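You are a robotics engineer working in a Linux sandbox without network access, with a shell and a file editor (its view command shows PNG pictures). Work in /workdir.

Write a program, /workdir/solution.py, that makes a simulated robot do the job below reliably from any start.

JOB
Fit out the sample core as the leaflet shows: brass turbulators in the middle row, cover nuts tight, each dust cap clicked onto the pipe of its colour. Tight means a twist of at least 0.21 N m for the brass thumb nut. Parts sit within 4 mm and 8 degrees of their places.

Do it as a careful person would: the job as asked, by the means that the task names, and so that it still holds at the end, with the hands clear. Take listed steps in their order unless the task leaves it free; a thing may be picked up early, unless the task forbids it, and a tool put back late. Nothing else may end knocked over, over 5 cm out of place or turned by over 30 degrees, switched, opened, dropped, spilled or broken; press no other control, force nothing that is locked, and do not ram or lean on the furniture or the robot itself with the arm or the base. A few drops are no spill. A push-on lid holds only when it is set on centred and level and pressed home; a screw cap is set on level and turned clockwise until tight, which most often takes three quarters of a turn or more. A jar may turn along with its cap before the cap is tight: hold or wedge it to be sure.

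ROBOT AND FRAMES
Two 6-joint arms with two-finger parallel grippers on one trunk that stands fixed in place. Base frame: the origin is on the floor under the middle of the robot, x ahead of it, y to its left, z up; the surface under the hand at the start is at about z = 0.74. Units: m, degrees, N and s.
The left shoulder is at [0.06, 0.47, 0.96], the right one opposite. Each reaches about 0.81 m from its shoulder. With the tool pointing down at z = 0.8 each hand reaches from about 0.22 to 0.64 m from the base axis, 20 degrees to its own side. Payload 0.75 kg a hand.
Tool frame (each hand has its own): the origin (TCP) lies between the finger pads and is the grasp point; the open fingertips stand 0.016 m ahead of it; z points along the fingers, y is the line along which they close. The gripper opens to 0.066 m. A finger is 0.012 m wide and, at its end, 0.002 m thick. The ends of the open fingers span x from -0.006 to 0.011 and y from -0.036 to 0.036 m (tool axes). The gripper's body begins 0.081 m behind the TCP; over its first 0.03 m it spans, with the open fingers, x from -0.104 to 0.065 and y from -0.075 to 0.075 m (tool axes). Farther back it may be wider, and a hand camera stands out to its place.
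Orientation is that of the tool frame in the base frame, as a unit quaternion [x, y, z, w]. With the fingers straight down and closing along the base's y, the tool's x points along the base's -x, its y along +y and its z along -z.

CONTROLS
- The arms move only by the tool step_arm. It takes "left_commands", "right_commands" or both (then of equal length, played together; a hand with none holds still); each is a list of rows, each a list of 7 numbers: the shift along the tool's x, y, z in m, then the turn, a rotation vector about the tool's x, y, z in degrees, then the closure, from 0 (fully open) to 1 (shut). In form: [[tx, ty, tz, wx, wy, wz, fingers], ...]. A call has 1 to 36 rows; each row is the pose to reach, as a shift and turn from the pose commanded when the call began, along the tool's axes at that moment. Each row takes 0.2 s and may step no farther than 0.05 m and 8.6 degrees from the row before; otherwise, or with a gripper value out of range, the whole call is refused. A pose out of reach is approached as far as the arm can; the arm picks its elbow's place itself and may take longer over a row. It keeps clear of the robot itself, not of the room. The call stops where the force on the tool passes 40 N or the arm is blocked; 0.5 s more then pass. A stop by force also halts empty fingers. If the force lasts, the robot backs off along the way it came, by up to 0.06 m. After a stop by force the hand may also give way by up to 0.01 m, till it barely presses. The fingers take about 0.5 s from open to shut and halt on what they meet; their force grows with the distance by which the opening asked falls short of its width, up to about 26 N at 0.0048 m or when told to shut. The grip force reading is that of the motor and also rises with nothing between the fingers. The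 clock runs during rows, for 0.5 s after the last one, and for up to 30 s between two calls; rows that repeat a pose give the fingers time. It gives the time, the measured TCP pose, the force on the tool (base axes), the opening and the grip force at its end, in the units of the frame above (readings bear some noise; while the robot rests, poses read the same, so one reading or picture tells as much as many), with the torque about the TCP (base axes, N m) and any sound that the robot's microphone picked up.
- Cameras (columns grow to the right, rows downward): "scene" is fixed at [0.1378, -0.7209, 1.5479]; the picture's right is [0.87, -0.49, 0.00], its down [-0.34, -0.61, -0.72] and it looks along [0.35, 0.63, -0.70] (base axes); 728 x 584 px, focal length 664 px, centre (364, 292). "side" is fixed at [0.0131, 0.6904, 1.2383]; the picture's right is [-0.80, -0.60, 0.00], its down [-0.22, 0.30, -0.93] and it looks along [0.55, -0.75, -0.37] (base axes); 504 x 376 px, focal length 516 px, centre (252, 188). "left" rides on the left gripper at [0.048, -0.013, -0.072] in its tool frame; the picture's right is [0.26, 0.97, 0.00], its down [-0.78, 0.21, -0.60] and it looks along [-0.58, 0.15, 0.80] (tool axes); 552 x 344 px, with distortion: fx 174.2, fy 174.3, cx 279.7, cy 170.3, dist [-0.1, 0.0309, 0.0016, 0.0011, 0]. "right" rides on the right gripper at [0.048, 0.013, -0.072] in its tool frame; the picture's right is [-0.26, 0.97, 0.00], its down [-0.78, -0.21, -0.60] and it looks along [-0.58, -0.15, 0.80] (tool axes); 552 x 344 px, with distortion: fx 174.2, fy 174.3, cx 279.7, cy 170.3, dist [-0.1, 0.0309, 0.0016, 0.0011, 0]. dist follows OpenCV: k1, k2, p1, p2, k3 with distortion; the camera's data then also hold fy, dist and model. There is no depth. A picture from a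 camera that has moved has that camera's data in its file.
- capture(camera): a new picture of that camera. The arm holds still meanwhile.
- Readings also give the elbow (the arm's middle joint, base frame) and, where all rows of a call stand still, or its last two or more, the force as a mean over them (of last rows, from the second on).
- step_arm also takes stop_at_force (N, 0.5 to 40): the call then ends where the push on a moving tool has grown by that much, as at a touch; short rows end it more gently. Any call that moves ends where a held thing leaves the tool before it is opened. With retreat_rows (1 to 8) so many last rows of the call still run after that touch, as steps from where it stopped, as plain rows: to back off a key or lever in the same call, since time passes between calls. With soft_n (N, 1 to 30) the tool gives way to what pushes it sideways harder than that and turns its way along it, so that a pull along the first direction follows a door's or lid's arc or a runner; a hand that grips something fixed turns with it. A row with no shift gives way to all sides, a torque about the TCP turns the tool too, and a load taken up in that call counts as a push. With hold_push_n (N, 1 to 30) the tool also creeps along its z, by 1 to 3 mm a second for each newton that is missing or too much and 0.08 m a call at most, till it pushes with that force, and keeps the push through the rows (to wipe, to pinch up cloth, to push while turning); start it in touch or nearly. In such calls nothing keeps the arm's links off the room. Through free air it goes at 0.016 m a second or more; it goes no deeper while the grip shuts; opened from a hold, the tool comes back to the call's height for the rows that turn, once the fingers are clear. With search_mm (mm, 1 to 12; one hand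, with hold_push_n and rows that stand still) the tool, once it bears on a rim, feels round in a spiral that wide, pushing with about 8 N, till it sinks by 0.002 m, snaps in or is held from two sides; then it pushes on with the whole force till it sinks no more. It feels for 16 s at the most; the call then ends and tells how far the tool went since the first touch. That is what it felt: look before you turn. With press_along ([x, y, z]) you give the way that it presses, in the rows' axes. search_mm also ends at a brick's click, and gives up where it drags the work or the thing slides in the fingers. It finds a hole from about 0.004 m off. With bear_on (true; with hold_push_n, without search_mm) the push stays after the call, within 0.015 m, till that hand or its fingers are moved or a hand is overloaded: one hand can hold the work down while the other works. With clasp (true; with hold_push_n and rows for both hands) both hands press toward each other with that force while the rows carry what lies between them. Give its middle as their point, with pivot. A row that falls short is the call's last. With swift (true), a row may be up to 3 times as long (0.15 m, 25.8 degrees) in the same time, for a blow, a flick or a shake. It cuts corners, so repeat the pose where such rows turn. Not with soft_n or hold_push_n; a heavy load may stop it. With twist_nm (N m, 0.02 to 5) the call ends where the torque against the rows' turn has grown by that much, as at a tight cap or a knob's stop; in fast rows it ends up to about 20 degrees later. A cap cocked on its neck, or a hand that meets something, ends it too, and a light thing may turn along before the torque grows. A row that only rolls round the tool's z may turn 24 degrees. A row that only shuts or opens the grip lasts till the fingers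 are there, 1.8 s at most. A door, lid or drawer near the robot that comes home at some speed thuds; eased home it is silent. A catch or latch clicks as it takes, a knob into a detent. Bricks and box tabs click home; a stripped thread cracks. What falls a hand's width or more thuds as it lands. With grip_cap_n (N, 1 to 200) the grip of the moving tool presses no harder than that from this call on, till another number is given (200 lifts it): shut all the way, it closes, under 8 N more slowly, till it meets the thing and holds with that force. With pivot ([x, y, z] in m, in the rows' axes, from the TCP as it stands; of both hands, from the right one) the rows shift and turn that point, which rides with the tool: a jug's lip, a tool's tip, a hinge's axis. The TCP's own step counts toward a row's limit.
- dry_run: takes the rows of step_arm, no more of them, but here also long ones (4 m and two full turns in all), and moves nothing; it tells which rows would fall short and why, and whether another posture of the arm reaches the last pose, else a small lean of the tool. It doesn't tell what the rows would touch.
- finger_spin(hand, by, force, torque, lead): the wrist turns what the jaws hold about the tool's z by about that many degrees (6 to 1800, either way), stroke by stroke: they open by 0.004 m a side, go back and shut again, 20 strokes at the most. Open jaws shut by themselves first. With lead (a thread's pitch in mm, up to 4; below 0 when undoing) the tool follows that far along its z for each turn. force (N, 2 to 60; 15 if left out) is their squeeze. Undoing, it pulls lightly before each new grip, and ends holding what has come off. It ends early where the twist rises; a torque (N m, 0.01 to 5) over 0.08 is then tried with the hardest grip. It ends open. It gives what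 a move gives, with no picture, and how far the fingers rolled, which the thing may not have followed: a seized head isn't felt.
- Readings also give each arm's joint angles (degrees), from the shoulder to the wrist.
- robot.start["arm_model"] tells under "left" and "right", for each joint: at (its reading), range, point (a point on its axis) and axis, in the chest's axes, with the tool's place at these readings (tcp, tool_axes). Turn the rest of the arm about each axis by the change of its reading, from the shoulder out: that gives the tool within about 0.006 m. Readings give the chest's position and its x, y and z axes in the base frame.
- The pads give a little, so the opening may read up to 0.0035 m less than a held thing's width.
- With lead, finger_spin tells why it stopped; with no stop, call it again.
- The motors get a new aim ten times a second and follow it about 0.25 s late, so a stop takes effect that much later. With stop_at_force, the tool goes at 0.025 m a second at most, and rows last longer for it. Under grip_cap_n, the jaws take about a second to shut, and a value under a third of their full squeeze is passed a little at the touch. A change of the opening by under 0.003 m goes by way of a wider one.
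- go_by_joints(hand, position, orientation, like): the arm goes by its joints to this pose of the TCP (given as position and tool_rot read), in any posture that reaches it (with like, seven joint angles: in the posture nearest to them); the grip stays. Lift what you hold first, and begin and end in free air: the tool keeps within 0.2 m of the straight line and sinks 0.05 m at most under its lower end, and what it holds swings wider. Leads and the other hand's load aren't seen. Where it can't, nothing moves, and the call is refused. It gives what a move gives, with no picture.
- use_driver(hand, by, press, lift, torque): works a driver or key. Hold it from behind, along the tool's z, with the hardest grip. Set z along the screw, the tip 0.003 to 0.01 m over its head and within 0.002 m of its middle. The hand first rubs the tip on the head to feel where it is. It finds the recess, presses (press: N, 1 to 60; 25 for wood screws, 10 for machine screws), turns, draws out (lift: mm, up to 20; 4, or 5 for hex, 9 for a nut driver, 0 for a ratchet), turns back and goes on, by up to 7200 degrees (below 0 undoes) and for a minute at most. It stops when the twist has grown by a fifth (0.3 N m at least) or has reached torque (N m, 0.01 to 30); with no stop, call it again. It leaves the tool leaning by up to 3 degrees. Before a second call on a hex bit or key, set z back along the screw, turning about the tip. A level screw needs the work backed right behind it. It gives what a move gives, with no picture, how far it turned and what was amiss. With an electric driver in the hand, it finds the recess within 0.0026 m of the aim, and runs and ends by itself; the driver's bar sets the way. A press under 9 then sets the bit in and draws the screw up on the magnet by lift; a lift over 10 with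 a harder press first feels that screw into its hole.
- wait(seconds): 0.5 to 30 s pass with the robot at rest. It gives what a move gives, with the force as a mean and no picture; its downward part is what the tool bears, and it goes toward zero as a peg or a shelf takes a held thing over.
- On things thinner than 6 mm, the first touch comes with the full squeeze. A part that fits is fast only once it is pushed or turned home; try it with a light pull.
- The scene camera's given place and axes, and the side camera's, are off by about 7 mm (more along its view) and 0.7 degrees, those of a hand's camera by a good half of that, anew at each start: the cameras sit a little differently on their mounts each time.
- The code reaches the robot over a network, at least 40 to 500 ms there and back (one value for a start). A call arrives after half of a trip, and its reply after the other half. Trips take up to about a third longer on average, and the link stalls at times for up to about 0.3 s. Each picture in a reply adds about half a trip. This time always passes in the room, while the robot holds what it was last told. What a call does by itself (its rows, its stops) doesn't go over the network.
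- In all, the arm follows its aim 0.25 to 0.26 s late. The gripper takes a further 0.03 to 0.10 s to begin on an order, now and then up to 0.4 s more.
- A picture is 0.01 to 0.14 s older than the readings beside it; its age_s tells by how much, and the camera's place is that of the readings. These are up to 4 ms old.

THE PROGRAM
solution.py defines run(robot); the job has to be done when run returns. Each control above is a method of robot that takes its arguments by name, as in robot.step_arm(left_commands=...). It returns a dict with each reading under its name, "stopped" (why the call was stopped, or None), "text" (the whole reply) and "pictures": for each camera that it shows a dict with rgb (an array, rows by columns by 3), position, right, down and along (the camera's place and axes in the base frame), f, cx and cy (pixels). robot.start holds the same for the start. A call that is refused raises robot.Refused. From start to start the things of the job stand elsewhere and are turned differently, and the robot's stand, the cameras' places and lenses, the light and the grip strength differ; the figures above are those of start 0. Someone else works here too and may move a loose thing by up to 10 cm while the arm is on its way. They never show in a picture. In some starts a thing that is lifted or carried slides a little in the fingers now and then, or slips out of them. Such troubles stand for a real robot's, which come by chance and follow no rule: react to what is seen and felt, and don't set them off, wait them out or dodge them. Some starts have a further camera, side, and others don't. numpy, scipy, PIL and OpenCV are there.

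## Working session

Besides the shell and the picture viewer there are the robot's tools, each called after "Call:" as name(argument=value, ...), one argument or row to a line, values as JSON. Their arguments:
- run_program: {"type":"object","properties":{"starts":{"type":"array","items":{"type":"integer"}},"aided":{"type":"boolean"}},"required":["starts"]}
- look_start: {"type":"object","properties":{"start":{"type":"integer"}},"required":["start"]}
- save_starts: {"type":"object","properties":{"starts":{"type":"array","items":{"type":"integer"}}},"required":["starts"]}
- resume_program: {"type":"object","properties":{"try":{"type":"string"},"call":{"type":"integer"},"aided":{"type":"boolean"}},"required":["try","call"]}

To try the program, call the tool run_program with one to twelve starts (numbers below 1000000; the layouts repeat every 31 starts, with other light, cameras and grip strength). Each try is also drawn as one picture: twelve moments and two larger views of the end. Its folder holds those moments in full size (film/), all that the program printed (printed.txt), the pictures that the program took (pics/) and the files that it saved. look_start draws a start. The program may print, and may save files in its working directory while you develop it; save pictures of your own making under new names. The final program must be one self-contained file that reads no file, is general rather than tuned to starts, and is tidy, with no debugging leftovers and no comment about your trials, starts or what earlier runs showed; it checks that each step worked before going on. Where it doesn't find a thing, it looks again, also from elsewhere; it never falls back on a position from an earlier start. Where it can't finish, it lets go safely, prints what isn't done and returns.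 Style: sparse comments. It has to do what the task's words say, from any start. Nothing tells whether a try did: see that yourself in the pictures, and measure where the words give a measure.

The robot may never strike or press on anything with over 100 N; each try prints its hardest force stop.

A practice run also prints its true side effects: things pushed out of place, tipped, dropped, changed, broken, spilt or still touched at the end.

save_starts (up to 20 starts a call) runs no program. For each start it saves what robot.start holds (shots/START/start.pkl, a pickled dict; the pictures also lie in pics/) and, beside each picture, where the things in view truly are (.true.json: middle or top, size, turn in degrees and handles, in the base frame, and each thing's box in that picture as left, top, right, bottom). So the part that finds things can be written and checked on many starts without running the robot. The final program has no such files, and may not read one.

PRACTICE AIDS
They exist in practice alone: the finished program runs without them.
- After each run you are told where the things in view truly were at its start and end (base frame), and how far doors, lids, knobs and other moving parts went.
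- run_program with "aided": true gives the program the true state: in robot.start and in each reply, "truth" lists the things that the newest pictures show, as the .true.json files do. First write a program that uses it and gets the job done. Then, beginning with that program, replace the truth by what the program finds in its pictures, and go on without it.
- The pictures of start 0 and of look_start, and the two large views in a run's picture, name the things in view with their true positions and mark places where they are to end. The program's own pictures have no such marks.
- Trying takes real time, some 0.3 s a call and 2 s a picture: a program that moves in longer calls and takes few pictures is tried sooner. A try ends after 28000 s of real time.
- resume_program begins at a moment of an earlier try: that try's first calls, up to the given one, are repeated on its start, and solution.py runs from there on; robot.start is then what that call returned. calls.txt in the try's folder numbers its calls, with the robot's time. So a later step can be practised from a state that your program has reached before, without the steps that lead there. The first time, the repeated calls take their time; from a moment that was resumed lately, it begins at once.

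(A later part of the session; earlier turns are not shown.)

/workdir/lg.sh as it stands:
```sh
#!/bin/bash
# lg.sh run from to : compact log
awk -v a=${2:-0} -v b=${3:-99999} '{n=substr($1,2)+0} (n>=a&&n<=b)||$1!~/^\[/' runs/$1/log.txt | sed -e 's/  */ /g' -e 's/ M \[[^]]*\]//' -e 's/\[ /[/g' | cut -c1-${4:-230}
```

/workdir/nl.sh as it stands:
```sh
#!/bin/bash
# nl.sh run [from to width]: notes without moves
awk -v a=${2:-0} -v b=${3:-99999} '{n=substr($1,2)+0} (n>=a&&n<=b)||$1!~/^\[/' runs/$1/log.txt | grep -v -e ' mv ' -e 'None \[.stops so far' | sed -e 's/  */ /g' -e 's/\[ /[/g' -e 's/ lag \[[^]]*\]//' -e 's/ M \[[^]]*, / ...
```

```bash
cd /workdir; ./nl.sh 032_start25 135 9999 150 | grep -v -e INHAND -e '^ ' | head -40; echo; ./nl.sh 032_start4 125 9999 150 | grep -v -e 'torque grew' -e INHAND -e 'False 0.15' -e HOVER -e APPEARS | sed -e 's/NOTE //' -e 's/ op [0-9.]*//'
```

```text
[141] HOVER [525.4 -111.45 848.03] az 104 [0.48 -0.07 -0.93 -0.03 -0.54 0. ] [(43, 1.0), (43, 1.0)]
[141] APPEARS [0.91 2.2 0.75 0.17 -0.19 0.13] 172 0.78
[147] NOTE docked [-0.07 -0.29 -0.69] op 27.3 Fo [12. 8. -1.] Mz [0.05] [([535, -105, 855], -74.0, 0)]
[150] NOTE first [1.15 -1.67 -2.15] op 27.2 Fo [-13. -12. 2.] Mz [0.04] [([535, -105, 854], 154.0, 0)]
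[152] NOTE pull 4.4 [0.2 -1.85 2.04] op 27.3 Fo [-6. -6. -14.] Mz [0.02] [([535, -105, 855], 154.0, 0)]
[153] >> step_arm stopped in row 6 (right hand): the held thing left the tool; the comma
[156] PICK thumb nut right [468.85 -163.07 755.02] lean 12 az 47
[168] HOVER [526.5 -109.3 848.54] az 104 [-0.01 0.03 -0.32 0.01 -0.34 -0. ] [(32, 0.78), (30, 0.73)]
[168] APPEARS [1.34 2.28 0.88 0.17 -0.05 0.2 ] 157 0.69
[176] NOTE docked [1.04 1.76 9.66] op 26.8 Fo [4. 3. 26.] Mz [0.11] [([535, -105, 854], 157.0, 0), ([536, -103, 869], -61.0, 0)]
[179] NOTE first [10.63 -5.47 10.26] op 26.7 Fo [-8. -11. 8.] Mz [0.05] [([535, -105, 854], 103.0, 0), ([546, -109, 870], 167.0, 2)]
[181] NOTE pull 12.4 [6.48 4.18 22.68] op 26.7 Fo [9. 8. 0.] Mz [-0.02] [([535, -105, 854], 103.0, 0), ([542, -100, 881], 168.0, 3)]
[183] NOTE pull 18.1 [12.4 -4.45 29.67] op 26.7 Fo [-2. -1. -3.] Mz [0.01] [([535, -105, 854], 103.0, 0), ([548, -108, 888], 168.0, 3)]
[185] HOVER [527.06 -109.22 848.66] az 104 [0.73 -0.15 1.7 -0.02 -0.2 0. ] [(28, 0.72), (28, 0.7)]
[185] APPEARS [1.03 2.03 0.87 0.17 -0.16 0.05] 162 0.74
[193] NOTE docked [1.71 1.59 11.17] op 26.7 Fo [-5. -5. 23.] Mz [0.07] [([535, -105, 854], 102.0, 0), ([536, -104, 869], -60.0, 0)]
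[196] NOTE first [10.53 -5.94 11.49] op 26.5 Fo [-7. -11. 9.] Mz [0.06] [([535, -105, 854], 15.0, 0), ([545, -110, 869], 167.0, 2)]
[198] NOTE pull 7.2 [5.32 3.04 18.89] op 26.5 Fo [-2. 0. -3.] Mz [0.02] [([535, -105, 854], 14.0, 0), ([540, -100, 876], 168.0, 2)]
[200] NOTE pull 13.6 [10.94 -4.75 25.44] op 26.5 Fo [-1. -1. -4.] Mz [0.02] [([535, -105, 854], 14.0, 0), ([545, -108, 882], 168.0, 2)]
[202] HOVER [526.5 -109.47 848.64] az 104 [-0.22 -0.07 0.4 -0.03 -0.32 0. ] [(28, 0.72), (29, 0.72)]
[202] APPEARS [1.25 2.11 1.1 0.19 -0.29 0.03] 160 0.73
[210] NOTE docked [0.63 1.47 11.11] op 26.7 Fo [-6. -5. 21.] Mz [0.07] [([535, -105, 854], 14.0, 0), ([535, -103, 869], -60.0, 1)]
[213] NOTE first [9.7 -5.95 10.93] op 26.7 Fo [-8. -9. 10.] Mz [0.08] [([535, -105, 854], -97.0, 0), ([544, -110, 869], 167.0, 2)]
[215] NOTE pull 8.7 [4.75 3.09 19.68] op 26.6 Fo [10. 9. -1.] Mz [-0.01] [([535, -105, 854], -97.0, 0), ([539, -100, 876], 168.0, 2)]
[217] NOTE pull 20.4 [10.39 -4.28 31.61] op 26.6 Fo [-3. -3. -5.] Mz [0.04] [([535, -105, 854], -97.0, 0), ([545, -107, 888], 167.0, 2)]
[219] HOVER [526.68 -109.39 848.85] az 104 [-0.32 0.03 0.16 -0.01 0.18 -0. ] [(29, 0.72), (29, 0.71)]
[219] APPEARS [1.1 1.93 0.98 0.15 -0.19 0.04] 164 0.75
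[227] NOTE docked [1.73 1.34 10.94] op 26.8 Fo [5. 0. 24.] Mz [0.12] [([535, -105, 854], -97.0, 0), ([536, -104, 869], -61.0, 1)]
[230] NOTE first [9.67 -5.48 11.03] op 26.4 Fo [-8. -11. 8.] Mz [0.04] [([535, -105, 853], 156.0, 0), ([544, -109, 868], 167.0, 1)]
[232] NOTE pull 14.8 [5.61 4.09 25.91] op 26.4 Fo [-4. -4. -3.] Mz [-0.01] [([535, -105, 853], 156.0, 0), ([540, -100, 882], 168.0, 2)]
[234] NOTE pull 15.8 [10.33 -4.07 26.53] op 26.4 Fo [-5. -3. -0.] Mz [-0.01] [([535, -105, 853], 156.0, 0), ([545, -108, 884], 167.0, 2)]
[236] HOVER [526.55 -109.56 848.79] az 104 [-0.13 0.02 0.13 -0.04 -0.2 0. ] [(30, 0.77), (30, 0.75)]
[236] APPEARS [1.51 2.37 0.55 0.2 -0.14 0.13] 167 0.74
[244] NOTE docked [1.12 1.5 11.15] op 26.9 Fo [-14. -13. 20.] Mz [-0.01] [([535, -105, 853], 155.0, 0), ([537, -103, 868], -61.0, 1)]
[247] NOTE first [10.52 -5.88 11.4 ] op 26.6 Fo [2. -3. 13.] Mz [0.06] [([535, -105, 853], 80.0, 0), ([545, -109, 868], 167.0, 1)]
[249] NOTE pull 14.0 [5.89 3.46 25.25] op 26.6 Fo [-3. -3. -4.] Mz [0.04] [([535, -105, 853], 80.0, 0), ([541, -100, 881], 168.0, 2)]
[251] NOTE pull 16.8 [12.15 -4.28 28.13] op 26.6 Fo [-4. -3. -0.] Mz [0.03] [([535, -105, 853], 80.0, 0), ([547, -108, 884], 167.0, 2)]
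[251] Traceback (most recent call last):
<run_path>.Trouble: a thumb nut does not take the thread


[134] PICK thumb nut right [345.36 -131.57 754.99] lean 51 az 50
[150] docked [-0.28 0.36 3.39] Fo [3. 1. 1.] Mz [0.13] [([635, -54, 860], -45.0, 1)]
[153] first [1.43 0.02 -1.01] Fo [-9. -11. 2.] Mz [0.1] [([635, -55, 855], -108.0, 0)]
[155] pull 0.1 [1.27 0.15 -0.74] Fo [10. 4. -9.] Mz [0.09] [([635, -55, 855], -107.0, 0)]
[161] stroke 77 5 True 0.15 [-0.41 -0.35 1.63] Fo [1. 1. -4.] Mz [0.07] [([635, -55, 855], -114.0, 0)]
[194] stroke 586 7 True 0.15 [0.28 2.06 -0.17] Fo [7. 4. -3.] Mz [0.11] [([635, -55, 853], 82.0, 0)]
[291] stroke 2168 2 True 0.15 [0.08 0.99 -4.98] Fo [6. 2. 3.] Mz [0.31] [([635, -55, 847], -53.0, 0)]
[296] stroke 2202 34 False 0.50 [0.24 0.86 -4.77] Fo [6. 4. -4.] Mz [0.08] [([635, -55, 847], -62.0, 0)]
[301] stroke 2236 34 False 0.50 [0.18 0.56 -5.79] Fo [-6. -6. 2.] Mz [0.25] [([635, -55, 847], -63.0, 0)]
[306] stroke 2270 34 False 0.50 [0.61 0.77 -5.8 ] Fo [-8. -8. 4.] Mz [0.15] [([635, -55, 847], -63.0, 0)]
[311] stroke 2303 34 False 0.50 [0.63 1.27 -6.6 ] Fo [11. 6. -3.] Mz [0.3] [([635, -55, 847], -63.0, 0)]
[316] stroke 2337 33 False 0.50 [-0.1 0.38 -5.74] Fo [-2. -4. 1.] Mz [0.22] [([635, -55, 847], -64.0, 0)]
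[321] stroke 2370 34 False 0.50 [-0.02 0.4 -4.82] Fo [-7. -8. 2.] Mz [0.14] [([635, -55, 847], -64.0, 0)]
[327] stroke 2372 1 True 0.23 [-0.33 0.79 -5.66] Fo [3. 2. -4.] Mz [0.21] [([635, -55, 847], -64.0, 0)]
[330] PICK thumb nut left [518.98 13.42 755.01] lean 45 az -20
[351] docked [1.64 0.07 0.19] Fo [-10. 9. -0.] Mz [-0.11] [([638, 116, 856], -35.0, 0)]
[354] first [0.32 -0.79 -1.67] Fo [-7. 1. 1.] Mz [0.16] [([635, 115, 855], -117.0, 0)]
[356] pull 0.3 [-0.01 -0.76 -1.71] Fo [24. -13. -8.] Mz [-0.18] [([635, 115, 855], -117.0, 0)]
[460] stroke 2090 8 True 0.15 [-5.23 0.39 -7.18] Fo [2. -0. -4.] Mz [0.01] [([635, 115, 847], -37.0, 0)]
[465] stroke 2123 34 False 0.50 [0.99 0.67 -5.36] Fo [9. -7. -0.] Mz [0.24] [([635, 115, 847], -53.0, 0)]
[470] stroke 2157 34 False 0.50 [0.83 0.7 -6.46] Fo [6. -4. -3.] Mz [0.01] [([635, 115, 847], -54.0, 0)]
[475] stroke 2191 34 False 0.50 [0.24 0.96 -5.5 ] Fo [-12. 5. 3.] Mz [0.32] [([635, 115, 847], -55.0, 0)]
[480] stroke 2224 34 False 0.50 [0.41 0.95 -6.88] Fo [7. -4. -2.] Mz [0.26] [([635, 115, 847], -56.0, 0)]
[485] stroke 2258 34 False 0.50 [0.15 1.09 -6.74] Fo [7. -3. -3.] Mz [0.12] [([635, 115, 847], -56.0, 0)]
[490] stroke 2292 34 False 0.50 [0.9 0.05 -7.05] Fo [-11. 4. 3.] Mz [0.37] [([635, 115, 847], -56.0, 0)]
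[496] stroke 2315 23 True 0.23 [0.13 0.83 -6.67] Fo [1. 1. -6.] Mz [0.05] [([635, 115, 847], -57.0, 0)]
[499] PICK red cap left [514.48 -55.96 756.98] lean 42 az -44
[518] docked [1.73 0.03 2.63] Fo [-10. 3. 2.] Mz [0.07] [([637, 166, 827], -106.0, 1)]
[520] slip [2.15 -1.11 0.41] Fo [-8. 3. 6.] Mz [-0.05] [([637, 165, 824], -106.0, 1)]
[522] slip [5.05 -1.25 0.59] Fo [2. -1. -0.] Mz [0.13] [([640, 165, 825], -106.0, 1)]
[524] slip [4.98 0.3 0.63] Fo [1. -1. 0.] Mz [0.11] [([640, 166, 825], -105.0, 1)]
[526] slip [5.67 -0.13 0.73] Fo [2. -2. -1.] Mz [0.12] [([641, 166, 825], -105.0, 1)]
[528] slip [6.49 -0.49 0.82] Fo [1. -1. -1.] Mz [0.15] [([642, 166, 825], -106.0, 1)]
[538] docked [1.33 -0.54 0.76] Fo [-10. 3. 2.] Mz [0.14] [([637, 164, 824], -106.0, 1)]
[540] slip [1.3 -1.82 -0.49] Fo [-7. 4. 7.] Mz [-0.12] [([637, 164, 823], -106.0, 3)]
[542] slip [-0.25 -1.38 -6.16] Fo [0. -2. -3.] Mz [0.16] [([635, 164, 818], -107.0, 9)]
[544] on [0.4 -1.16 -10.69] Fo [-4. 1. 6.] Mz [-0.15] [([635, 165, 813], -107.0, 8)]
[546] press 8 [0.31 -1.35 -11.53] Fo [-6. 1. 8.] Mz [0.06] [([635, 165, 812], -107.0, 8)]
[548] press 12 [0.05 -0.91 -12.87] Fo [-1. 1. 13.] Mz [-0.1] [([635, 165, 811], -107.0, 8)]
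[550] press 16 [-0.09 -0.69 -13.45] Fo [1. 0. 14.] Mz [0.0] [([635, 165, 810], -107.0, 5)]
[551] >> step_arm None ['heard: snap']
[552] press 20 [-0.2 -0.25 -13.58] Fo [4. -1. 20.] Mz [0.02] [([635, 165, 810], -107.0, 4)]
[554] eased [-0.14 -0.68 -13.45] Fo [-1. -0. 1.] Mz [0.03] [([635, 165, 811], -107.0, 3)]
[558] PICK blue cap right [452.68 -17.11 756.99] lean 39 az 74
[579] docked [-0.22 0.48 0.46] Fo [-4. -3. 3.] Mz [-0.02] []
[581] slip [1.8 1.49 -0.65] Fo [-4. -3. 6.] Mz [0.01] []
[583] slip [3.48 1.88 -0.35] Fo [-9. -6. 4.] Mz [0.02] []
[585] slip [1.46 0.56 -5.78] Fo [-10. -7. 2.] Mz [-0.02] []
[587] on [2.7 0.84 -7.72] Fo [-9. -8. 7.] Mz [-0.01] []
[589] slip [1.64 0.57 -6.36] Fo [-4. -4. 1.] Mz [0.02] []
[591] on [2.03 0.76 -7.83] Fo [-4. -5. 7.] Mz [0.01] []
[593] slip [1.28 0.17 -6.36] Fo [-5. -5. 1.] Mz [0.04] []
[595] on [2.14 0.37 -7.52] Fo [-2. -3. 7.] Mz [-0.03] []
[604] docked [0.05 0.76 2.96] Fo [-2. -1. 2.] Mz [0.0] []
[606] slip [2.42 2.4 -0.8 ] Fo [3. 1. 3.] Mz [-0.03] []
[608] slip [1.81 0.78 -4.44] Fo [4. 2. 1.] Mz [0.0] []
[610] on [1.88 0.75 -8.21] Fo [4. 1. 4.] Mz [-0.03] []
[612] press 3 [1.78 0.66 -8.5 ] Fo [3. 1. -0.] Mz [0.01] []
[614] eased [1.77 0.63 -8.26] Fo [-2. -2. -2.] Mz [-0.01] []
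[622] >> step_arm None ['heard: snap']
[623] press 10 [0.61 0.49 -3.38] Fo [8. 5. 11.] Mz [-0.01] []
[625] eased [0.8 0.55 -2.86] Fo [-4. -2. 0.] Mz [0.01] []
```

```bash
cd /workdir && ./lg.sh 032_start4 508 524 140 | grep -e ' mv ' -e HOVER -e APPEARS | sed 's/ op .*//'; ./lg.sh 032_start4 570 583 140 | grep -e ' mv ' -e HOVER -e APPEARS| sed 's/ op .*//'
```

```text
[508] mv l 4 [510.83 -54.35 801.47] q [50. 57. 58. -12. 24. 16.] lag [0.2 -3.17 -0.14 -0.6 0.24 0.72] F [6.6 -7.6 -3.8]
[509] mv l 16 [634.59 161.32 866.12] q [20. 48. 62. 40. 44. -65.] lag [-0.28 -0.33 -0.29 0.3 0.15 -0.27] F [1.3 -1.1 1.6]
[510] HOVER [635.62 158.61 815.03] az -63 [0.65 -0.11 1.32 -0.05 0.07 0. ] [(33, 1.0), (33, 1.0)]
[510] APPEARS [1.11 0.67 0.88 -0.18 0.2 -0.01] 103 0.81
[511] mv l 3 [633.51 163.3 856.07] q [20. 49. 63. 41. 44. -67.] lag [-0.15 -0.24 -0.46 0.01 -0.11 0.38] F [1. -1.3 2.3]
[512] mv l 3 [634.62 163.22 847.61] q [20. 50. 62. 41. 44. -67.] lag [0.1 -0.5 -0.54 0.46 -0.45 -0.33] F [-7.9 3.1 1.7]
[513] mv l 2 [635.38 163.33 844.48] q [20. 50. 63. 42. 43. -68.] lag [0.1 -0.38 -0.24 0.26 -0.06 -0.25] F [2.9 0.1 3.1]
[514] mv l 2 [635.48 163.32 840.96] q [20. 50. 62. 42. 43. -68.] lag [0.11 -0.53 -0.44 0.53 -0.21 -0.49] F [-9.4 3.4 1.2]
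[515] mv l 2 [633.34 163.96 838.23] q [20. 50. 63. 42. 43. -69.] lag [0.11 -2.66 -0.56 0.32 0.07 0.01] F [9.9 -3.9 -3.2]
[516] mv l 2 [633.44 163.67 838.73] q [20. 50. 63. 42. 42. -69.] lag [0.09 -0.1 -1.51 0.31 0.16 0.33] F [-5.6 1.8 1.4]
[517] mv l 2 [635.23 163.28 840.77] q [20. 50. 63. 43. 43. -69.] lag [-0.07 0.01 -1.43 -0.06 0.2 0.38] F [-9.7 2.6 1.6]
[519] mv l 6 [636.15 162.35 838.66] q [20. 51. 63. 43. 42. -69.] lag [0.17 0.44 -0.82 -0.11 -0.15 0.08] F [-7.6 3.3 5.6]
[521] mv l 25 [638.6 161.84 838.87] q [20. 51. 62. 43. 42. -69.] lag [-0.1 -2.2 -0.05 0.02 -0.04 0.05] F [2.3 -1. -0.3]
[523] mv l 25 [638.53 163.27 838.97] q [20. 51. 62. 43. 42. -69.] lag [-0.01 -1.95 -0.48 -0.11 0.28 -0.07] F [1. -1.3 0.4]
[570] mv r 13 [631.34 -113.68 869.02] q [32. 47. 61. 3. 31. -4.] lag [0.02 -0.39 0.09 -0.46 -0.58 0.52] F [2.3 2. 2.5]
[571] HOVER [633.52 -111.38 815.03] az 32 [0.43 -0.02 1.91 -0.03 0.4 -0. ] [(34, 1.0), (34, 1.0)]
[571] APPEARS [0.83 1.79 0.23 0.23 0.11 0.09] 162 0.69
[572] mv r 4 [630.36 -112.45 854.15] q [32. 48. 62. 2. 28. -3.] lag [0.19 -0.32 -0.54 -0.34 0.22 0.55] F [0.6 -0.6 1.8]
[573] mv r 2 [629.19 -112.26 846.07] q [32. 49. 62. 2. 28. -3.] lag [-0.14 -0.37 -1.22 -0.03 -0.04 -0.06] F [-9.5 -4.7 1.4]
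[574] mv r 2 [631.14 -111.98 845.51] q [32. 49. 62. 3. 28. -4.] lag [-0.04 -0.26 -1.07 -0.49 -0.24 0.35] F [-6.3 -4.3 2.2]
[575] mv r 2 [631.74 -112.27 841.44] q [32. 50. 62. 2. 27. -3.] lag [0.21 -0.31 -0.54 -0.11 -0.11 0.08] F [-0.7 -1.2 1.9]
[576] mv r 2 [631.36 -111.29 841.45] q [32. 50. 62. 2. 27. -3.] lag [0.1 -0.32 -0.4 0.59 -0.15 -0.62] F [0.8 -0.3 1.9]
[577] mv r 2 [630.58 -112.15 839.62] q [32. 50. 62. 3. 27. -4.] lag [-0.07 -0.35 -0.45 0.02 -0.23 0.08] F [-4.8 -2.4 1.8]
[578] mv r 2 [630.78 -111.95 838.52] q [32. 50. 62. 3. 27. -4.] lag [0.24 -0.45 -0.36 -0.48 -0.39 0.69] F [-3.6 -3.4 2.6]
[580] mv r 5 [632.83 -111.13 837.36] q [32. 50. 62. 3. 26. -4.] lag [0.3 0.04 -0.19 -0.69 -0.3 0.8 ] F [-4.4 -2.6 5.9]
[582] mv r 25 [634.45 -110.53 837.26] q [32. 51. 62. 3. 26. -4.] lag [0.3 -0.27 -0.23 -0.31 -0.1 0.35] F [-8.8 -6.4 4. ]
```

```bash
cd /workdir; wc -l src/*.py harness.py x1*.py; cat src/a_geo.py src/d_arm.py
```

```text
  108 src/a_geo.py
  289 src/b_view.py
  207 src/c_parts.py
  395 src/d_arm.py
  171 src/e_bench.py
  235 src/f_turb.py
  172 src/g_plates.py
  262 src/h_small.py
   47 harness.py
   36 x1.py
   28 x10.py
   26 x11.py
   37 x12.py
   18 x13.py
    9 x14.py
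   11 x15.py
   18 x16.py
 2069 total
"""Fits out the sample core: turbulators, gasket, cover, thumb nuts and dust caps.

The joints are soft and the readings are off, so every grasp and every seating is steered by
the hand's camera: edge models of the parts are fitted to its pictures.
"""
import functools

import cv2
import numpy as np
from scipy.spatial import ConvexHull
from scipy.spatial.transform import Rotation

MM = 1e-3
DEG = np.pi / 180
TURN = 2 * np.pi
X, Y, Z = np.eye(3)


class Trouble(Exception):
    """A step did not work out."""


class Slipped(Trouble):
    """A part has left the fingers, or was not where they closed."""


# ---------------------------------------------------------------- frames

def rot(w):
    return cv2.Rodrigues(np.asarray(w, float))[0]


def rotvec(R):
    return Rotation.from_matrix(R).as_rotvec()


def squared_up(M):
    u, _, v = np.linalg.svd(np.asarray(M, float))
    return u @ v


def frame(p=(0, 0, 0), R=np.eye(3)):
    T = np.eye(4)
    T[:3, :3], T[:3, 3] = R, p
    return T


def flat(p, yaw=0.0):
    return frame(p, rot(Z * yaw))


def inv(T):
    return frame(-T[:3, :3].T @ T[:3, 3], T[:3, :3].T)


def put(T, P):
    return np.asarray(P, float) @ T[:3, :3].T + T[:3, 3]


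def twist(x):
    return frame(x[:3], rot(x[3:]))


def untwist(T):
    return np.r_[T[:3, 3], rotvec(T[:3, :3])]


def shifted(T, d):
    return frame(T[:3, 3] + d, T[:3, :3])


def yaw_of(T):
    return np.arctan2(T[1, 0], T[0, 0])


def levelled(T):
    return flat(T[:3, 3], yaw_of(T))


def tilt_of(T):
    return np.arccos(np.clip(T[2, 2], -1, 1))


def wrap(a, period=2 * np.pi):
    return (a + period / 2) % period - period / 2


def unit(v):
    return v / np.maximum(np.linalg.norm(v, axis=-1, keepdims=True), 1e-12)


def norm(v):
    return float(np.linalg.norm(v))


def heading(a):
    return np.array([np.cos(a), np.sin(a), 0.0])


def leaning(azimuth, lean):
    """Tool axes: fingers down, leaning toward the azimuth, closing level, camera underneath."""
    return rot(Z * azimuth) @ rot(-Y * lean) @ np.diag([-1.0, 1, -1])


def sigmas(shift, turn):
    return np.r_[np.ones(3) * shift, np.ones(3) * turn]




# ---------------------------------------------------------------- arms

WRIST = 0.2
STRETCH = 0.593
OPEN = 0.066
LIFTABLE = 1.33
TRUNK = 0.179
FRESH, FELT, KEPT = range(3)


class Chain:
    """An arm's kinematics."""

    def __init__(self, model, chest):
        self.used = [i for i, axis in enumerate(model["axis"]) if norm(axis) > 0.5]
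        self.at = np.radians(model["at"])[self.used]
        self.limits = np.radians(model["range"])[self.used]
        self.axes = unit(np.array(model["axis"])[self.used])
        self.points = np.array(model["point"])[self.used] + chest
        self.tcp = frame(chest + model["tcp"], squared_up(np.transpose(model["tool_axes"])))
        self.shoulder = self.points[1]

    def forward(self, q):
        T, axes, points = np.eye(4), [], []
        for axis, point, turn in zip(self.axes, self.points, q - self.at):
            axes.append(T[:3, :3] @ axis)
            points.append(put(T, point))
            R = rot(axis * turn)
            T = T @ frame(point - R @ point, R)
        return T @ self.tcp, np.array(axes), np.array(points)

    def misfit(self, T, q):
        now, axes, points = self.forward(q)
        return (np.r_[T[:3, 3] - now[:3, 3], rotvec(T[:3, :3] @ now[:3, :3].T)],
                np.vstack([np.cross(axes, now[:3, 3] - points).T, axes.T]))

    def inverse(self, T, q):
        for _ in range(60):
            miss, J = self.misfit(T, q)
            if np.abs(miss).max() < 1e-6:
                return q
            step = np.linalg.solve(J.T @ J + 1e-7 * np.eye(6), J.T @ miss)
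            q = q + step * min(1.0, 0.25 / np.abs(step).max())
        raise Trouble("a pose is out of reach")

    def toward(self, T, q, ease=0.1):
        """The next joint angles on a path; a nearly straight wrist gives up some turn rather than spin."""
        weight, rolls, start = sigmas(30, 1) ** 2, np.array([0, 0, 0, 1, 0, 1]), q
        for _ in range(30):
            miss, J = self.misfit(T, q)
            hold = rolls * max(0.0, ease - 0.4 * min(abs(q[4]), abs(start[4]))) ** 2 + 1e-7
            step = np.linalg.solve(J.T * weight @ J + np.diag(hold), J.T * weight @ miss + hold * (start - q))
            q = q + step * min(1.0, 0.25 / max(np.abs(step).max(), 1e-9))
            if np.abs(step).max() < 1e-6:
                break
        if norm(miss[:3]) > 2 * MM:
            raise Trouble("a pose is out of reach")
        return q

    def carry(self, q, wrist):
        """Brings the wrist to a point by the three great joints."""
        q = q.copy()
        for _ in range(12):
            now, axes, points = self.forward(q)
            at = put(now, -WRIST * Z)
            if norm(wrist - at) < 1e-5:
                break
            step = np.linalg.solve(np.cross(axes[:3], at - points[:3]).T, wrist - at)
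            q[:3] += step * min(1.0, 0.3 / np.abs(step).max())
        return q

    def posture(self, T):
        """The joint angles for a pose, with the elbow up and the forearm rolled least."""
        to, home = (put(P, -WRIST * Z) - self.shoulder for P in (T, self.tcp))
        if norm(to) > STRETCH + 0.009:
            raise Trouble("a pose is out of reach")
        q = self.at.copy()
        q[0] += wrap(np.arctan2(to[1], to[0]) - np.arctan2(home[1], home[0])) * self.axes[0, 2]
        q = self.carry(q, self.shoulder + to)
        q[3:] = 0, 0.7, 0
        q = wrap(self.inverse(T, q))
        return wrap(q * (1, 1, 1, 1, -1, 1) + np.array([0, 0, 0, np.pi, 0, np.pi])) if abs(q[3]) > 125 * DEG else q


def steps_to(length, step):
    n = int(np.ceil(length / step)) if length > MM else 0
    return [length * (k + 1) / n for k in range(n)]


def between(A, B, t):
    """A pose on the way from A to B; the wrist goes straight, so it stays within reach."""
    R = A[:3, :3] @ rot(t * rotvec(A[:3, :3].T @ B[:3, :3]))
    return frame((1 - t) * put(A, -WRIST * Z) + t * put(B, -WRIST * Z) + WRIST * R[:, 2], R)


def apart(A, B, shift, turn):
    """How many steps of this shift and turn lie between two poses."""
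    d = untwist(inv(A) @ B)
    return max(norm(d[:3]) / shift, norm(d[3:]) / turn)


class Arm:
    """One arm, moved in true poses: the joints' offsets, their sag and their friction are made up for."""

    DEAD = np.array([0.012, 0.02, 0.025, 0.05, 0.05, 0.08]) * DEG
    GIVE = np.array([0.22, 0.19, 0.15, 0.7, 0.7, 4.0]) * DEG

    def __init__(self, robot, side):
        self.robot, self.side = robot, side
        self.sign = 1 if side == "left" else -1
        self.chain = Chain(robot.start["arm_model"][side], np.round(robot.start["chest position"], 2))
        self.offset, self.way, self.extra = np.zeros((3, 6))
        self.closure = self.weight = self.width = 0.0
        self.heard = ""
        cloud = hand_cloud(OPEN, self.sign)[0]
        self.hull, self.load, self.stopped = cloud[ConvexHull(cloud).vertices], np.zeros((0, 3)), None
        self.note(robot.wait(seconds=1.0))
        view = View(robot.capture(camera=side)["pictures"][side])
        self.mount = self.mount_read = inv(self.chain.forward(self.q)[0]) @ view.read
        self.swing_to(self.q)

    def note(self, reply):
        self.reply = reply
        read = frame(reply[self.side + "_position"], Rotation.from_quat(reply[self.side + "_tool_rot"]).as_matrix())
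        self.q = self.chain.inverse(read, np.radians(reply[self.side + "_joint angles"])[self.chain.used])
        self.opening = reply[self.side + "_opening"]
        self.force = np.array(reply[self.side + "_force"])
        self.heard += "".join(line for line in reply["text"].splitlines() if line.startswith("heard"))

    @property
    def tool(self):
        return self.chain.forward(self.q + self.offset)[0]

    def bearing(self, p):
        d = p - self.chain.shoulder
        return np.arctan2(d[1], d[0])

    def stretch(self, T):
        return norm(put(T, -WRIST * Z) - self.chain.shoulder)

    def links(self, T):
        """The elbow and the wrist in a pose, from the shoulder."""
        wrist = put(T, -WRIST * Z) - self.chain.shoulder
        up = np.arcsin(wrist[2] / norm(wrist)) + np.arccos(min(norm(wrist) / 0.606, 1))
        return 0.303 * (np.cos(up) * unit(wrist * (X + Y)) + np.sin(up) * Z), wrist

    def strain(self, T):
        """How awkward a pose is for the arm: stretched, cramped, near the trunk, or with the wrist nearly straight."""
        elbow, wrist = self.links(T)
        bend = np.degrees(np.arccos(unit(wrist - elbow) @ T[:3, 2]))
        slope = np.degrees(np.arcsin(elbow[2] / norm(elbow)))
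        room = (self.hull @ T[0, :3]).min() + T[0, 3] - TRUNK
        if norm(wrist) > STRETCH or slope < 14 or room < 0:
            return np.inf
        excess = ((norm(wrist) - 0.55) / 0.02, (0.28 - norm(wrist)) / 0.04, (24 - bend) / 6, (bend - 85) / 10,
                  (20 - slope) / 4, (0.02 - room) / 0.01)
        return float(np.sum(np.maximum(excess, 0) ** 2))

    def burden(self, T, weight=None):
        """The moment on the shoulder in kg m. Not far past LIFTABLE it holds the arm but cannot raise it."""
        reaches = [norm(p[:2]) for p in (*self.links(T), T[:3, 3] - self.chain.shoulder)]
        return np.dot(reaches, (1.14, 1.18, 0.48 + (self.weight if weight is None else weight)))

    def hoisted(self, T, height):
        """A pose raised by the elbow alone."""
        elbow, wrist = self.links(T)
        out = np.sqrt(norm(wrist - elbow) ** 2 - ((wrist - elbow)[2] + height) ** 2) - norm((wrist - elbow)[:2])
        return shifted(T, height * Z + out * unit(wrist * (X + Y)))

    def crowding(self, T, opening, blocks):
        """How close the hand comes to things in a pose."""
        P, room = hand_cloud(round(opening, 3), self.sign)
        share = (gaps(put(T, P), blocks) / room).min()
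        return np.inf if share < 0.3 else 9 * max(1 - share, 0) ** 2

    def face(self, p, grip, blocks, opening_of, cost_of=lambda azimuth: 0, lift=0.06):
        """The cheapest azimuth for a grip on an upright thing at a point: cost and azimuth."""
        options = []
        for turn in np.arange(-110, 111, 5) * DEG:
            azimuth = self.bearing(p) + turn
            T = flat(p, azimuth) @ grip
            cost = cost_of(azimuth) + (turn / (70 * DEG)) ** 2 + max(self.strain(T), self.strain(shifted(T, lift * Z)))
            options.append((cost, azimuth, T))
        best = (np.inf, None)
        for cost, azimuth, T in sorted(options, key=lambda option: option[0]):
            if cost >= best[0]:
                break
            best = min(best, (cost + self.crowding(T, opening_of(azimuth), blocks), azimuth), key=lambda o: o[0])
        return best

    def look(self):
        view = View(self.robot.capture(camera=self.side)["pictures"][self.side])
        view.q = self.q = self.chain.inverse(view.read @ inv(self.mount_read), self.q)
        view.pose = self.tool @ self.mount
        for side in (-1, 1):
            for hull in FINGER_HULLS:
                view.hide(put(inv(self.mount), filled(finger_points(self.opening, side, hull))))
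        return view

    def joints(self, poses, start=None, ease=0.1):
        path = [self.q if start is None else start]
        for T in poses:
            q = self.chain.toward(T, path[-1] + self.offset, ease) - self.offset
            if np.any(np.abs(q - self.chain.limits.mean(1)) > np.ptp(self.chain.limits, axis=1) / 2 - 2 * DEG):
                raise Trouble("a joint would pass its limit")
            path.append(q)
        return path[1:]

    def swing_to(self, aim):
        """Goes by the joints; this also makes the motors' aim known again."""
        T, like = self.chain.forward(aim)[0], np.zeros(7)
        like[self.chain.used] = np.degrees(aim)
        self.note(self.robot.go_by_joints(hand=self.side, position=T[:3, 3].tolist(), like=like.tolist(),
                                          orientation=Rotation.from_matrix(T[:3, :3]).as_quat().tolist()))
        self.aim = aim

    def send(self, aims, closure=None, **options):
        """Plays the motors' aims, with more rows wherever a step is too long."""
        self.closure = self.closure if closure is None else float(np.clip(closure, 0, 1))
        steps, last = [], self.aim
        for aim in aims:
            n = 1 + int(apart(self.chain.forward(last)[0], self.chain.forward(aim)[0], 0.044, 7.8 * DEG))
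            steps += [last + (aim - last) * (k + 1) / n for k in range(n)]
            last = aim
        for first in range(0, len(steps), 36):
            poses, back = [self.chain.forward(q)[0] for q in steps[first:first + 36]], inv(self.chain.forward(self.aim)[0])
            rows = [(untwist(back @ T) / sigmas(1, DEG)).tolist() + [self.closure] for T in poses]
            self.note(self.robot.step_arm(**{self.side + "_commands": rows}, **options))
            self.stopped = self.reply["stopped"]
            if self.stopped:
                self.swing_to(self.q + self.lag(self.q)[0])
                break
            self.aim = self.chain.inverse(poses[-1], self.q)
        if len(self.load) and ("left the tool" in (self.stopped or "") or self.opening < self.width - 6 * MM):
            raise Slipped("a part slipped from the %s hand" % self.side)

    def lag(self, q):
        """How far each motor trails its aim by the weight it bears, and by friction against the way it turns."""
        T = self.chain.forward(q)[0]
        out, load = norm(self.links(T)[1][:2]), self.weight * norm((T[:3, 3] - self.chain.shoulder)[:2])
        return (np.array([0, 0.26 - 3.69 * out - 2.4 * load, -0.35 - 1.2 * load, 0, -0.3 - load, 0]) * DEG,
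                np.array([0.13, 0.22 + 1.65 * out + 0.6 * load, 0.25, 0.08, 0.08, 0.08]) * DEG)

    def follow(self, path, closure=None, hold=2, lag=FRESH, **options):
        """Goes through the joint angles; each motor is aimed ahead by its lag: as reckoned, as felt now, or as before."""
        if lag != KEPT:
            sag, band = self.lag(self.q)
            self.extra = (self.aim - self.q - sag - self.way * band) * (lag == FELT)
        at, aim, aims = self.q, self.aim, []
        for last, goal in zip([self.q] + path, path):
            brisk = max(0.7, 14 * (1.47 - self.burden(self.chain.forward(last)[0]))) * DEG
            n = 1 + int(max(last[1] - goal[1], 0) / brisk)
            for q in np.linspace(last, goal, n + 1)[1:]:
                moves = np.abs(q - at) > self.DEAD
                self.way = np.where(moves, np.sign(q - at), self.way)
                sag, band = self.lag(q)
                aim = np.where(moves, q + sag + self.extra + self.way * band, aim)
                at = np.where(moves, q, at)
                aims.append(aim)
        self.send(aims + [aim] * hold, closure, **options)

    def go(self, *goals, pace=0.035, **options):
        """Goes straight by way of the goals."""
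        poses, last = [], self.tool
        for goal in goals:
            n = 1 + int(apart(last, goal, pace, min(7.5 * DEG, pace / 0.2)))
            poses += [between(last, goal, (k + 1) / n) for k in range(n)]
            last = goal
        self.follow(self.joints(poses), **options)

    def creep(self, shift, pace=0.006, hold=1, **options):
        """Shifts the tool a little, with the motors' lag taken as it is now."""
        self.go(shifted(self.tool, shift), pace=pace, hold=hold, lag=FELT, **options)

    def push(self, force, point):
        """Aims the soft joints past where they are, so that a point of the tool presses with a force."""
        T, axes, points = self.chain.forward(self.q + self.offset)
        torque = np.cross(axes, put(T, point) - points) @ force
        sag, band = self.lag(self.q)
        self.way = np.clip(torque * self.GIVE / band, -1, 1)
        aim = self.q + sag + self.way * band + torque * self.GIVE
        self.send([(self.aim + aim) / 2, aim, aim])

    def settle(self, point, target, heights, within=0.5 * MM, tries=3):
        """Lowers a point of the tool onto the vertical through a target, step by step."""
        for height in heights:
            self.creep((target + height * Z - put(self.tool, point)) * (0.75, 0.75, 0.85))
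        for _ in range(tries):
            miss = target + heights[-1] * Z - put(self.tool, point)
            if norm(miss[:2]) < within and miss[2] > -1.5 * MM:
                break
            self.creep(0.75 * np.r_[miss[:2], min(miss[2], -0.4 * MM)])
        return put(self.tool, point) - target

    def dock(self, goal, points, heights, within=0.5 * MM, tries=4):
        """Lowers the tool toward a pose, step by step, until these points of it lie over their places."""
        for n, height in enumerate(list(heights) + [heights[-1]] * tries):
            miss = put(goal, points) + height * Z - put(self.tool, points)
            rise = miss[:, 2].mean()
            if n >= len(heights) and np.linalg.norm(miss[:, :2], axis=1).max() < within and rise > -1.5 * MM:
                break
            step = between(self.tool, shifted(goal, (height - max(rise + 0.4 * MM, 0)) * Z), 0.8)
            if self.weight and self.burden(step) > LIFTABLE:
                step = shifted(step, min(0.0, 0.55 * (self.joints([step])[0] - self.q)[1]) * Z)
            self.go(step, pace=0.006, hold=1, lag=FELT)
        return put(self.tool, points) - put(goal, points)

    def lowest(self, T):
        return put(T, np.vstack([self.hull, self.load]))[:, 2].min()

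    def travel(self, goal, floor, opening=None):
        """Rises, crosses by the joints with the hand and its load above a floor, and sinks to the goal."""
        closure = None if opening is None else 1 - opening / OPEN
        here, last = self.tool, self.chain.posture(goal) - self.offset
        rise = self.joints([shifted(here, h * Z) for h in steps_to(floor - self.lowest(here), 0.03)], None, 0.25)
        sink = self.joints([shifted(goal, h * Z) for h in steps_to(floor - self.lowest(goal), 0.025)], last, 0.25)
        start, (end, *sink) = (rise or [self.q])[-1], sink[::-1] + [last]
        n = 1 + int(max(np.abs((end - start) / np.radians([5, 6, 8, 12, 8, 12]))))
        cross = []
        for q in np.linspace(start, end, n + 1)[1:] + self.offset:
            T = self.chain.forward(q)[0]
            cross.append(self.chain.carry(q, put(T, -WRIST * Z) + max(0.0, floor - self.lowest(T)) * Z) - self.offset)
        if rise and closure is not None:
            self.follow(rise, hold=0)
            rise = []
        self.follow(rise + cross + sink, closure)
        if self.stopped:
            raise Trouble("the %s arm was stopped on its way" % self.side)

    def grip(self, opening, rows=2, **options):
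        self.send([self.aim] * rows, 1 - opening / OPEN, **options)

    def take(self, T, points, width):
        """Shuts the fingers on a part at T, and gives its pose in the tool's frame."""
        self.grip(0, rows=5)
        if abs(self.opening - width) > 5 * MM:
            raise Slipped("the %s hand missed a part" % self.side)
        held = inv(self.tool) @ T
        self.load, self.width = put(held, points), width
        return held

    def let_go(self, opening, rise=0.0):
        self.load, self.weight = self.load[:0], 0.0
        self.grip(opening, rows=3)
        if rise:
            self.go(shifted(self.tool, rise * Z), pace=0.012)


class Survey:
    """Finds the core's place, the joints' offsets and the cameras' mounts from sightings of core and fingers."""

    def __init__(self, arms):
        self.arms = arms
        self.core = None
        self.sightings = []
        self.mounts = {arm: np.zeros(6) for arm in arms}

    def add(self, arm, q, fit):
        """A sighting of the core, or of the fingers where q is None."""
        weight = np.linalg.inv(0.3 * fit.cov + np.diag(sigmas(0.25 * MM, 0.1 * DEG) ** 2))
        self.sightings.append((arm, q, fit.T, weight))
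        for _ in range(3 if len(self.sightings) < 30 else 1):
            self.improve()

    def improve(self):
        sigma = np.r_[1, 1, 0.1 * MM, 1, np.tile(np.r_[np.array([1.5, 1, 1, 3, 3, 4]) * DEG,
                                                         2.5 * MM, 2.5 * MM, 4.5 * MM, [0.4 * DEG] * 3], 2)]
        state = np.concatenate([[0, 0, 0 if self.core is None else self.core[2, 3] - SHEET, 0]]
                               + [np.r_[arm.offset, self.mounts[arm]] for arm in self.arms])
        H, g = np.diag(sigma ** -2.0), -state / sigma ** 2
        for arm, q, seen, weight in self.sightings:
            J, at = np.zeros((6, len(state))), 4 + 12 * self.arms.index(arm)
            T = inv(arm.mount)
            if q is not None:
                tool, axes, points = arm.chain.forward(q + arm.offset)
                T = T @ inv(tool) @ self.core
                back = self.core[:3, :3].T
                J[:3, :3], J[5, 3] = back, 1
                J[:, at:at + 6] = -np.vstack([back @ np.cross(axes, self.core[:3, 3] - points).T, back @ axes.T])
            back = T[:3, :3].T
            J[:3, at + 6:at + 9] = J[3:, at + 9:at + 12] = -back
            J[:3, at + 9:at + 12] = -back @ np.cross(np.eye(3), T[:3, 3]).T
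            miss = untwist(inv(seen) @ T)
            trust = 1 / (1 + miss @ weight @ miss / 50) if len(self.sightings) > 14 else 1
            H += trust * J.T @ weight @ J
            g -= trust * J.T @ weight @ miss
        step = np.linalg.solve(H, g)
        if self.core is not None:
            self.core = flat(self.core[:3, 3] + step[:3], yaw_of(self.core) + step[3])
        for arm, d in zip(self.arms, step[4:].reshape(-1, 12)):
            arm.offset = arm.offset + d[:6]
            self.mounts[arm] = self.mounts[arm] + d[6:]
            arm.mount = arm.mount_read @ twist(self.mounts[arm])
```

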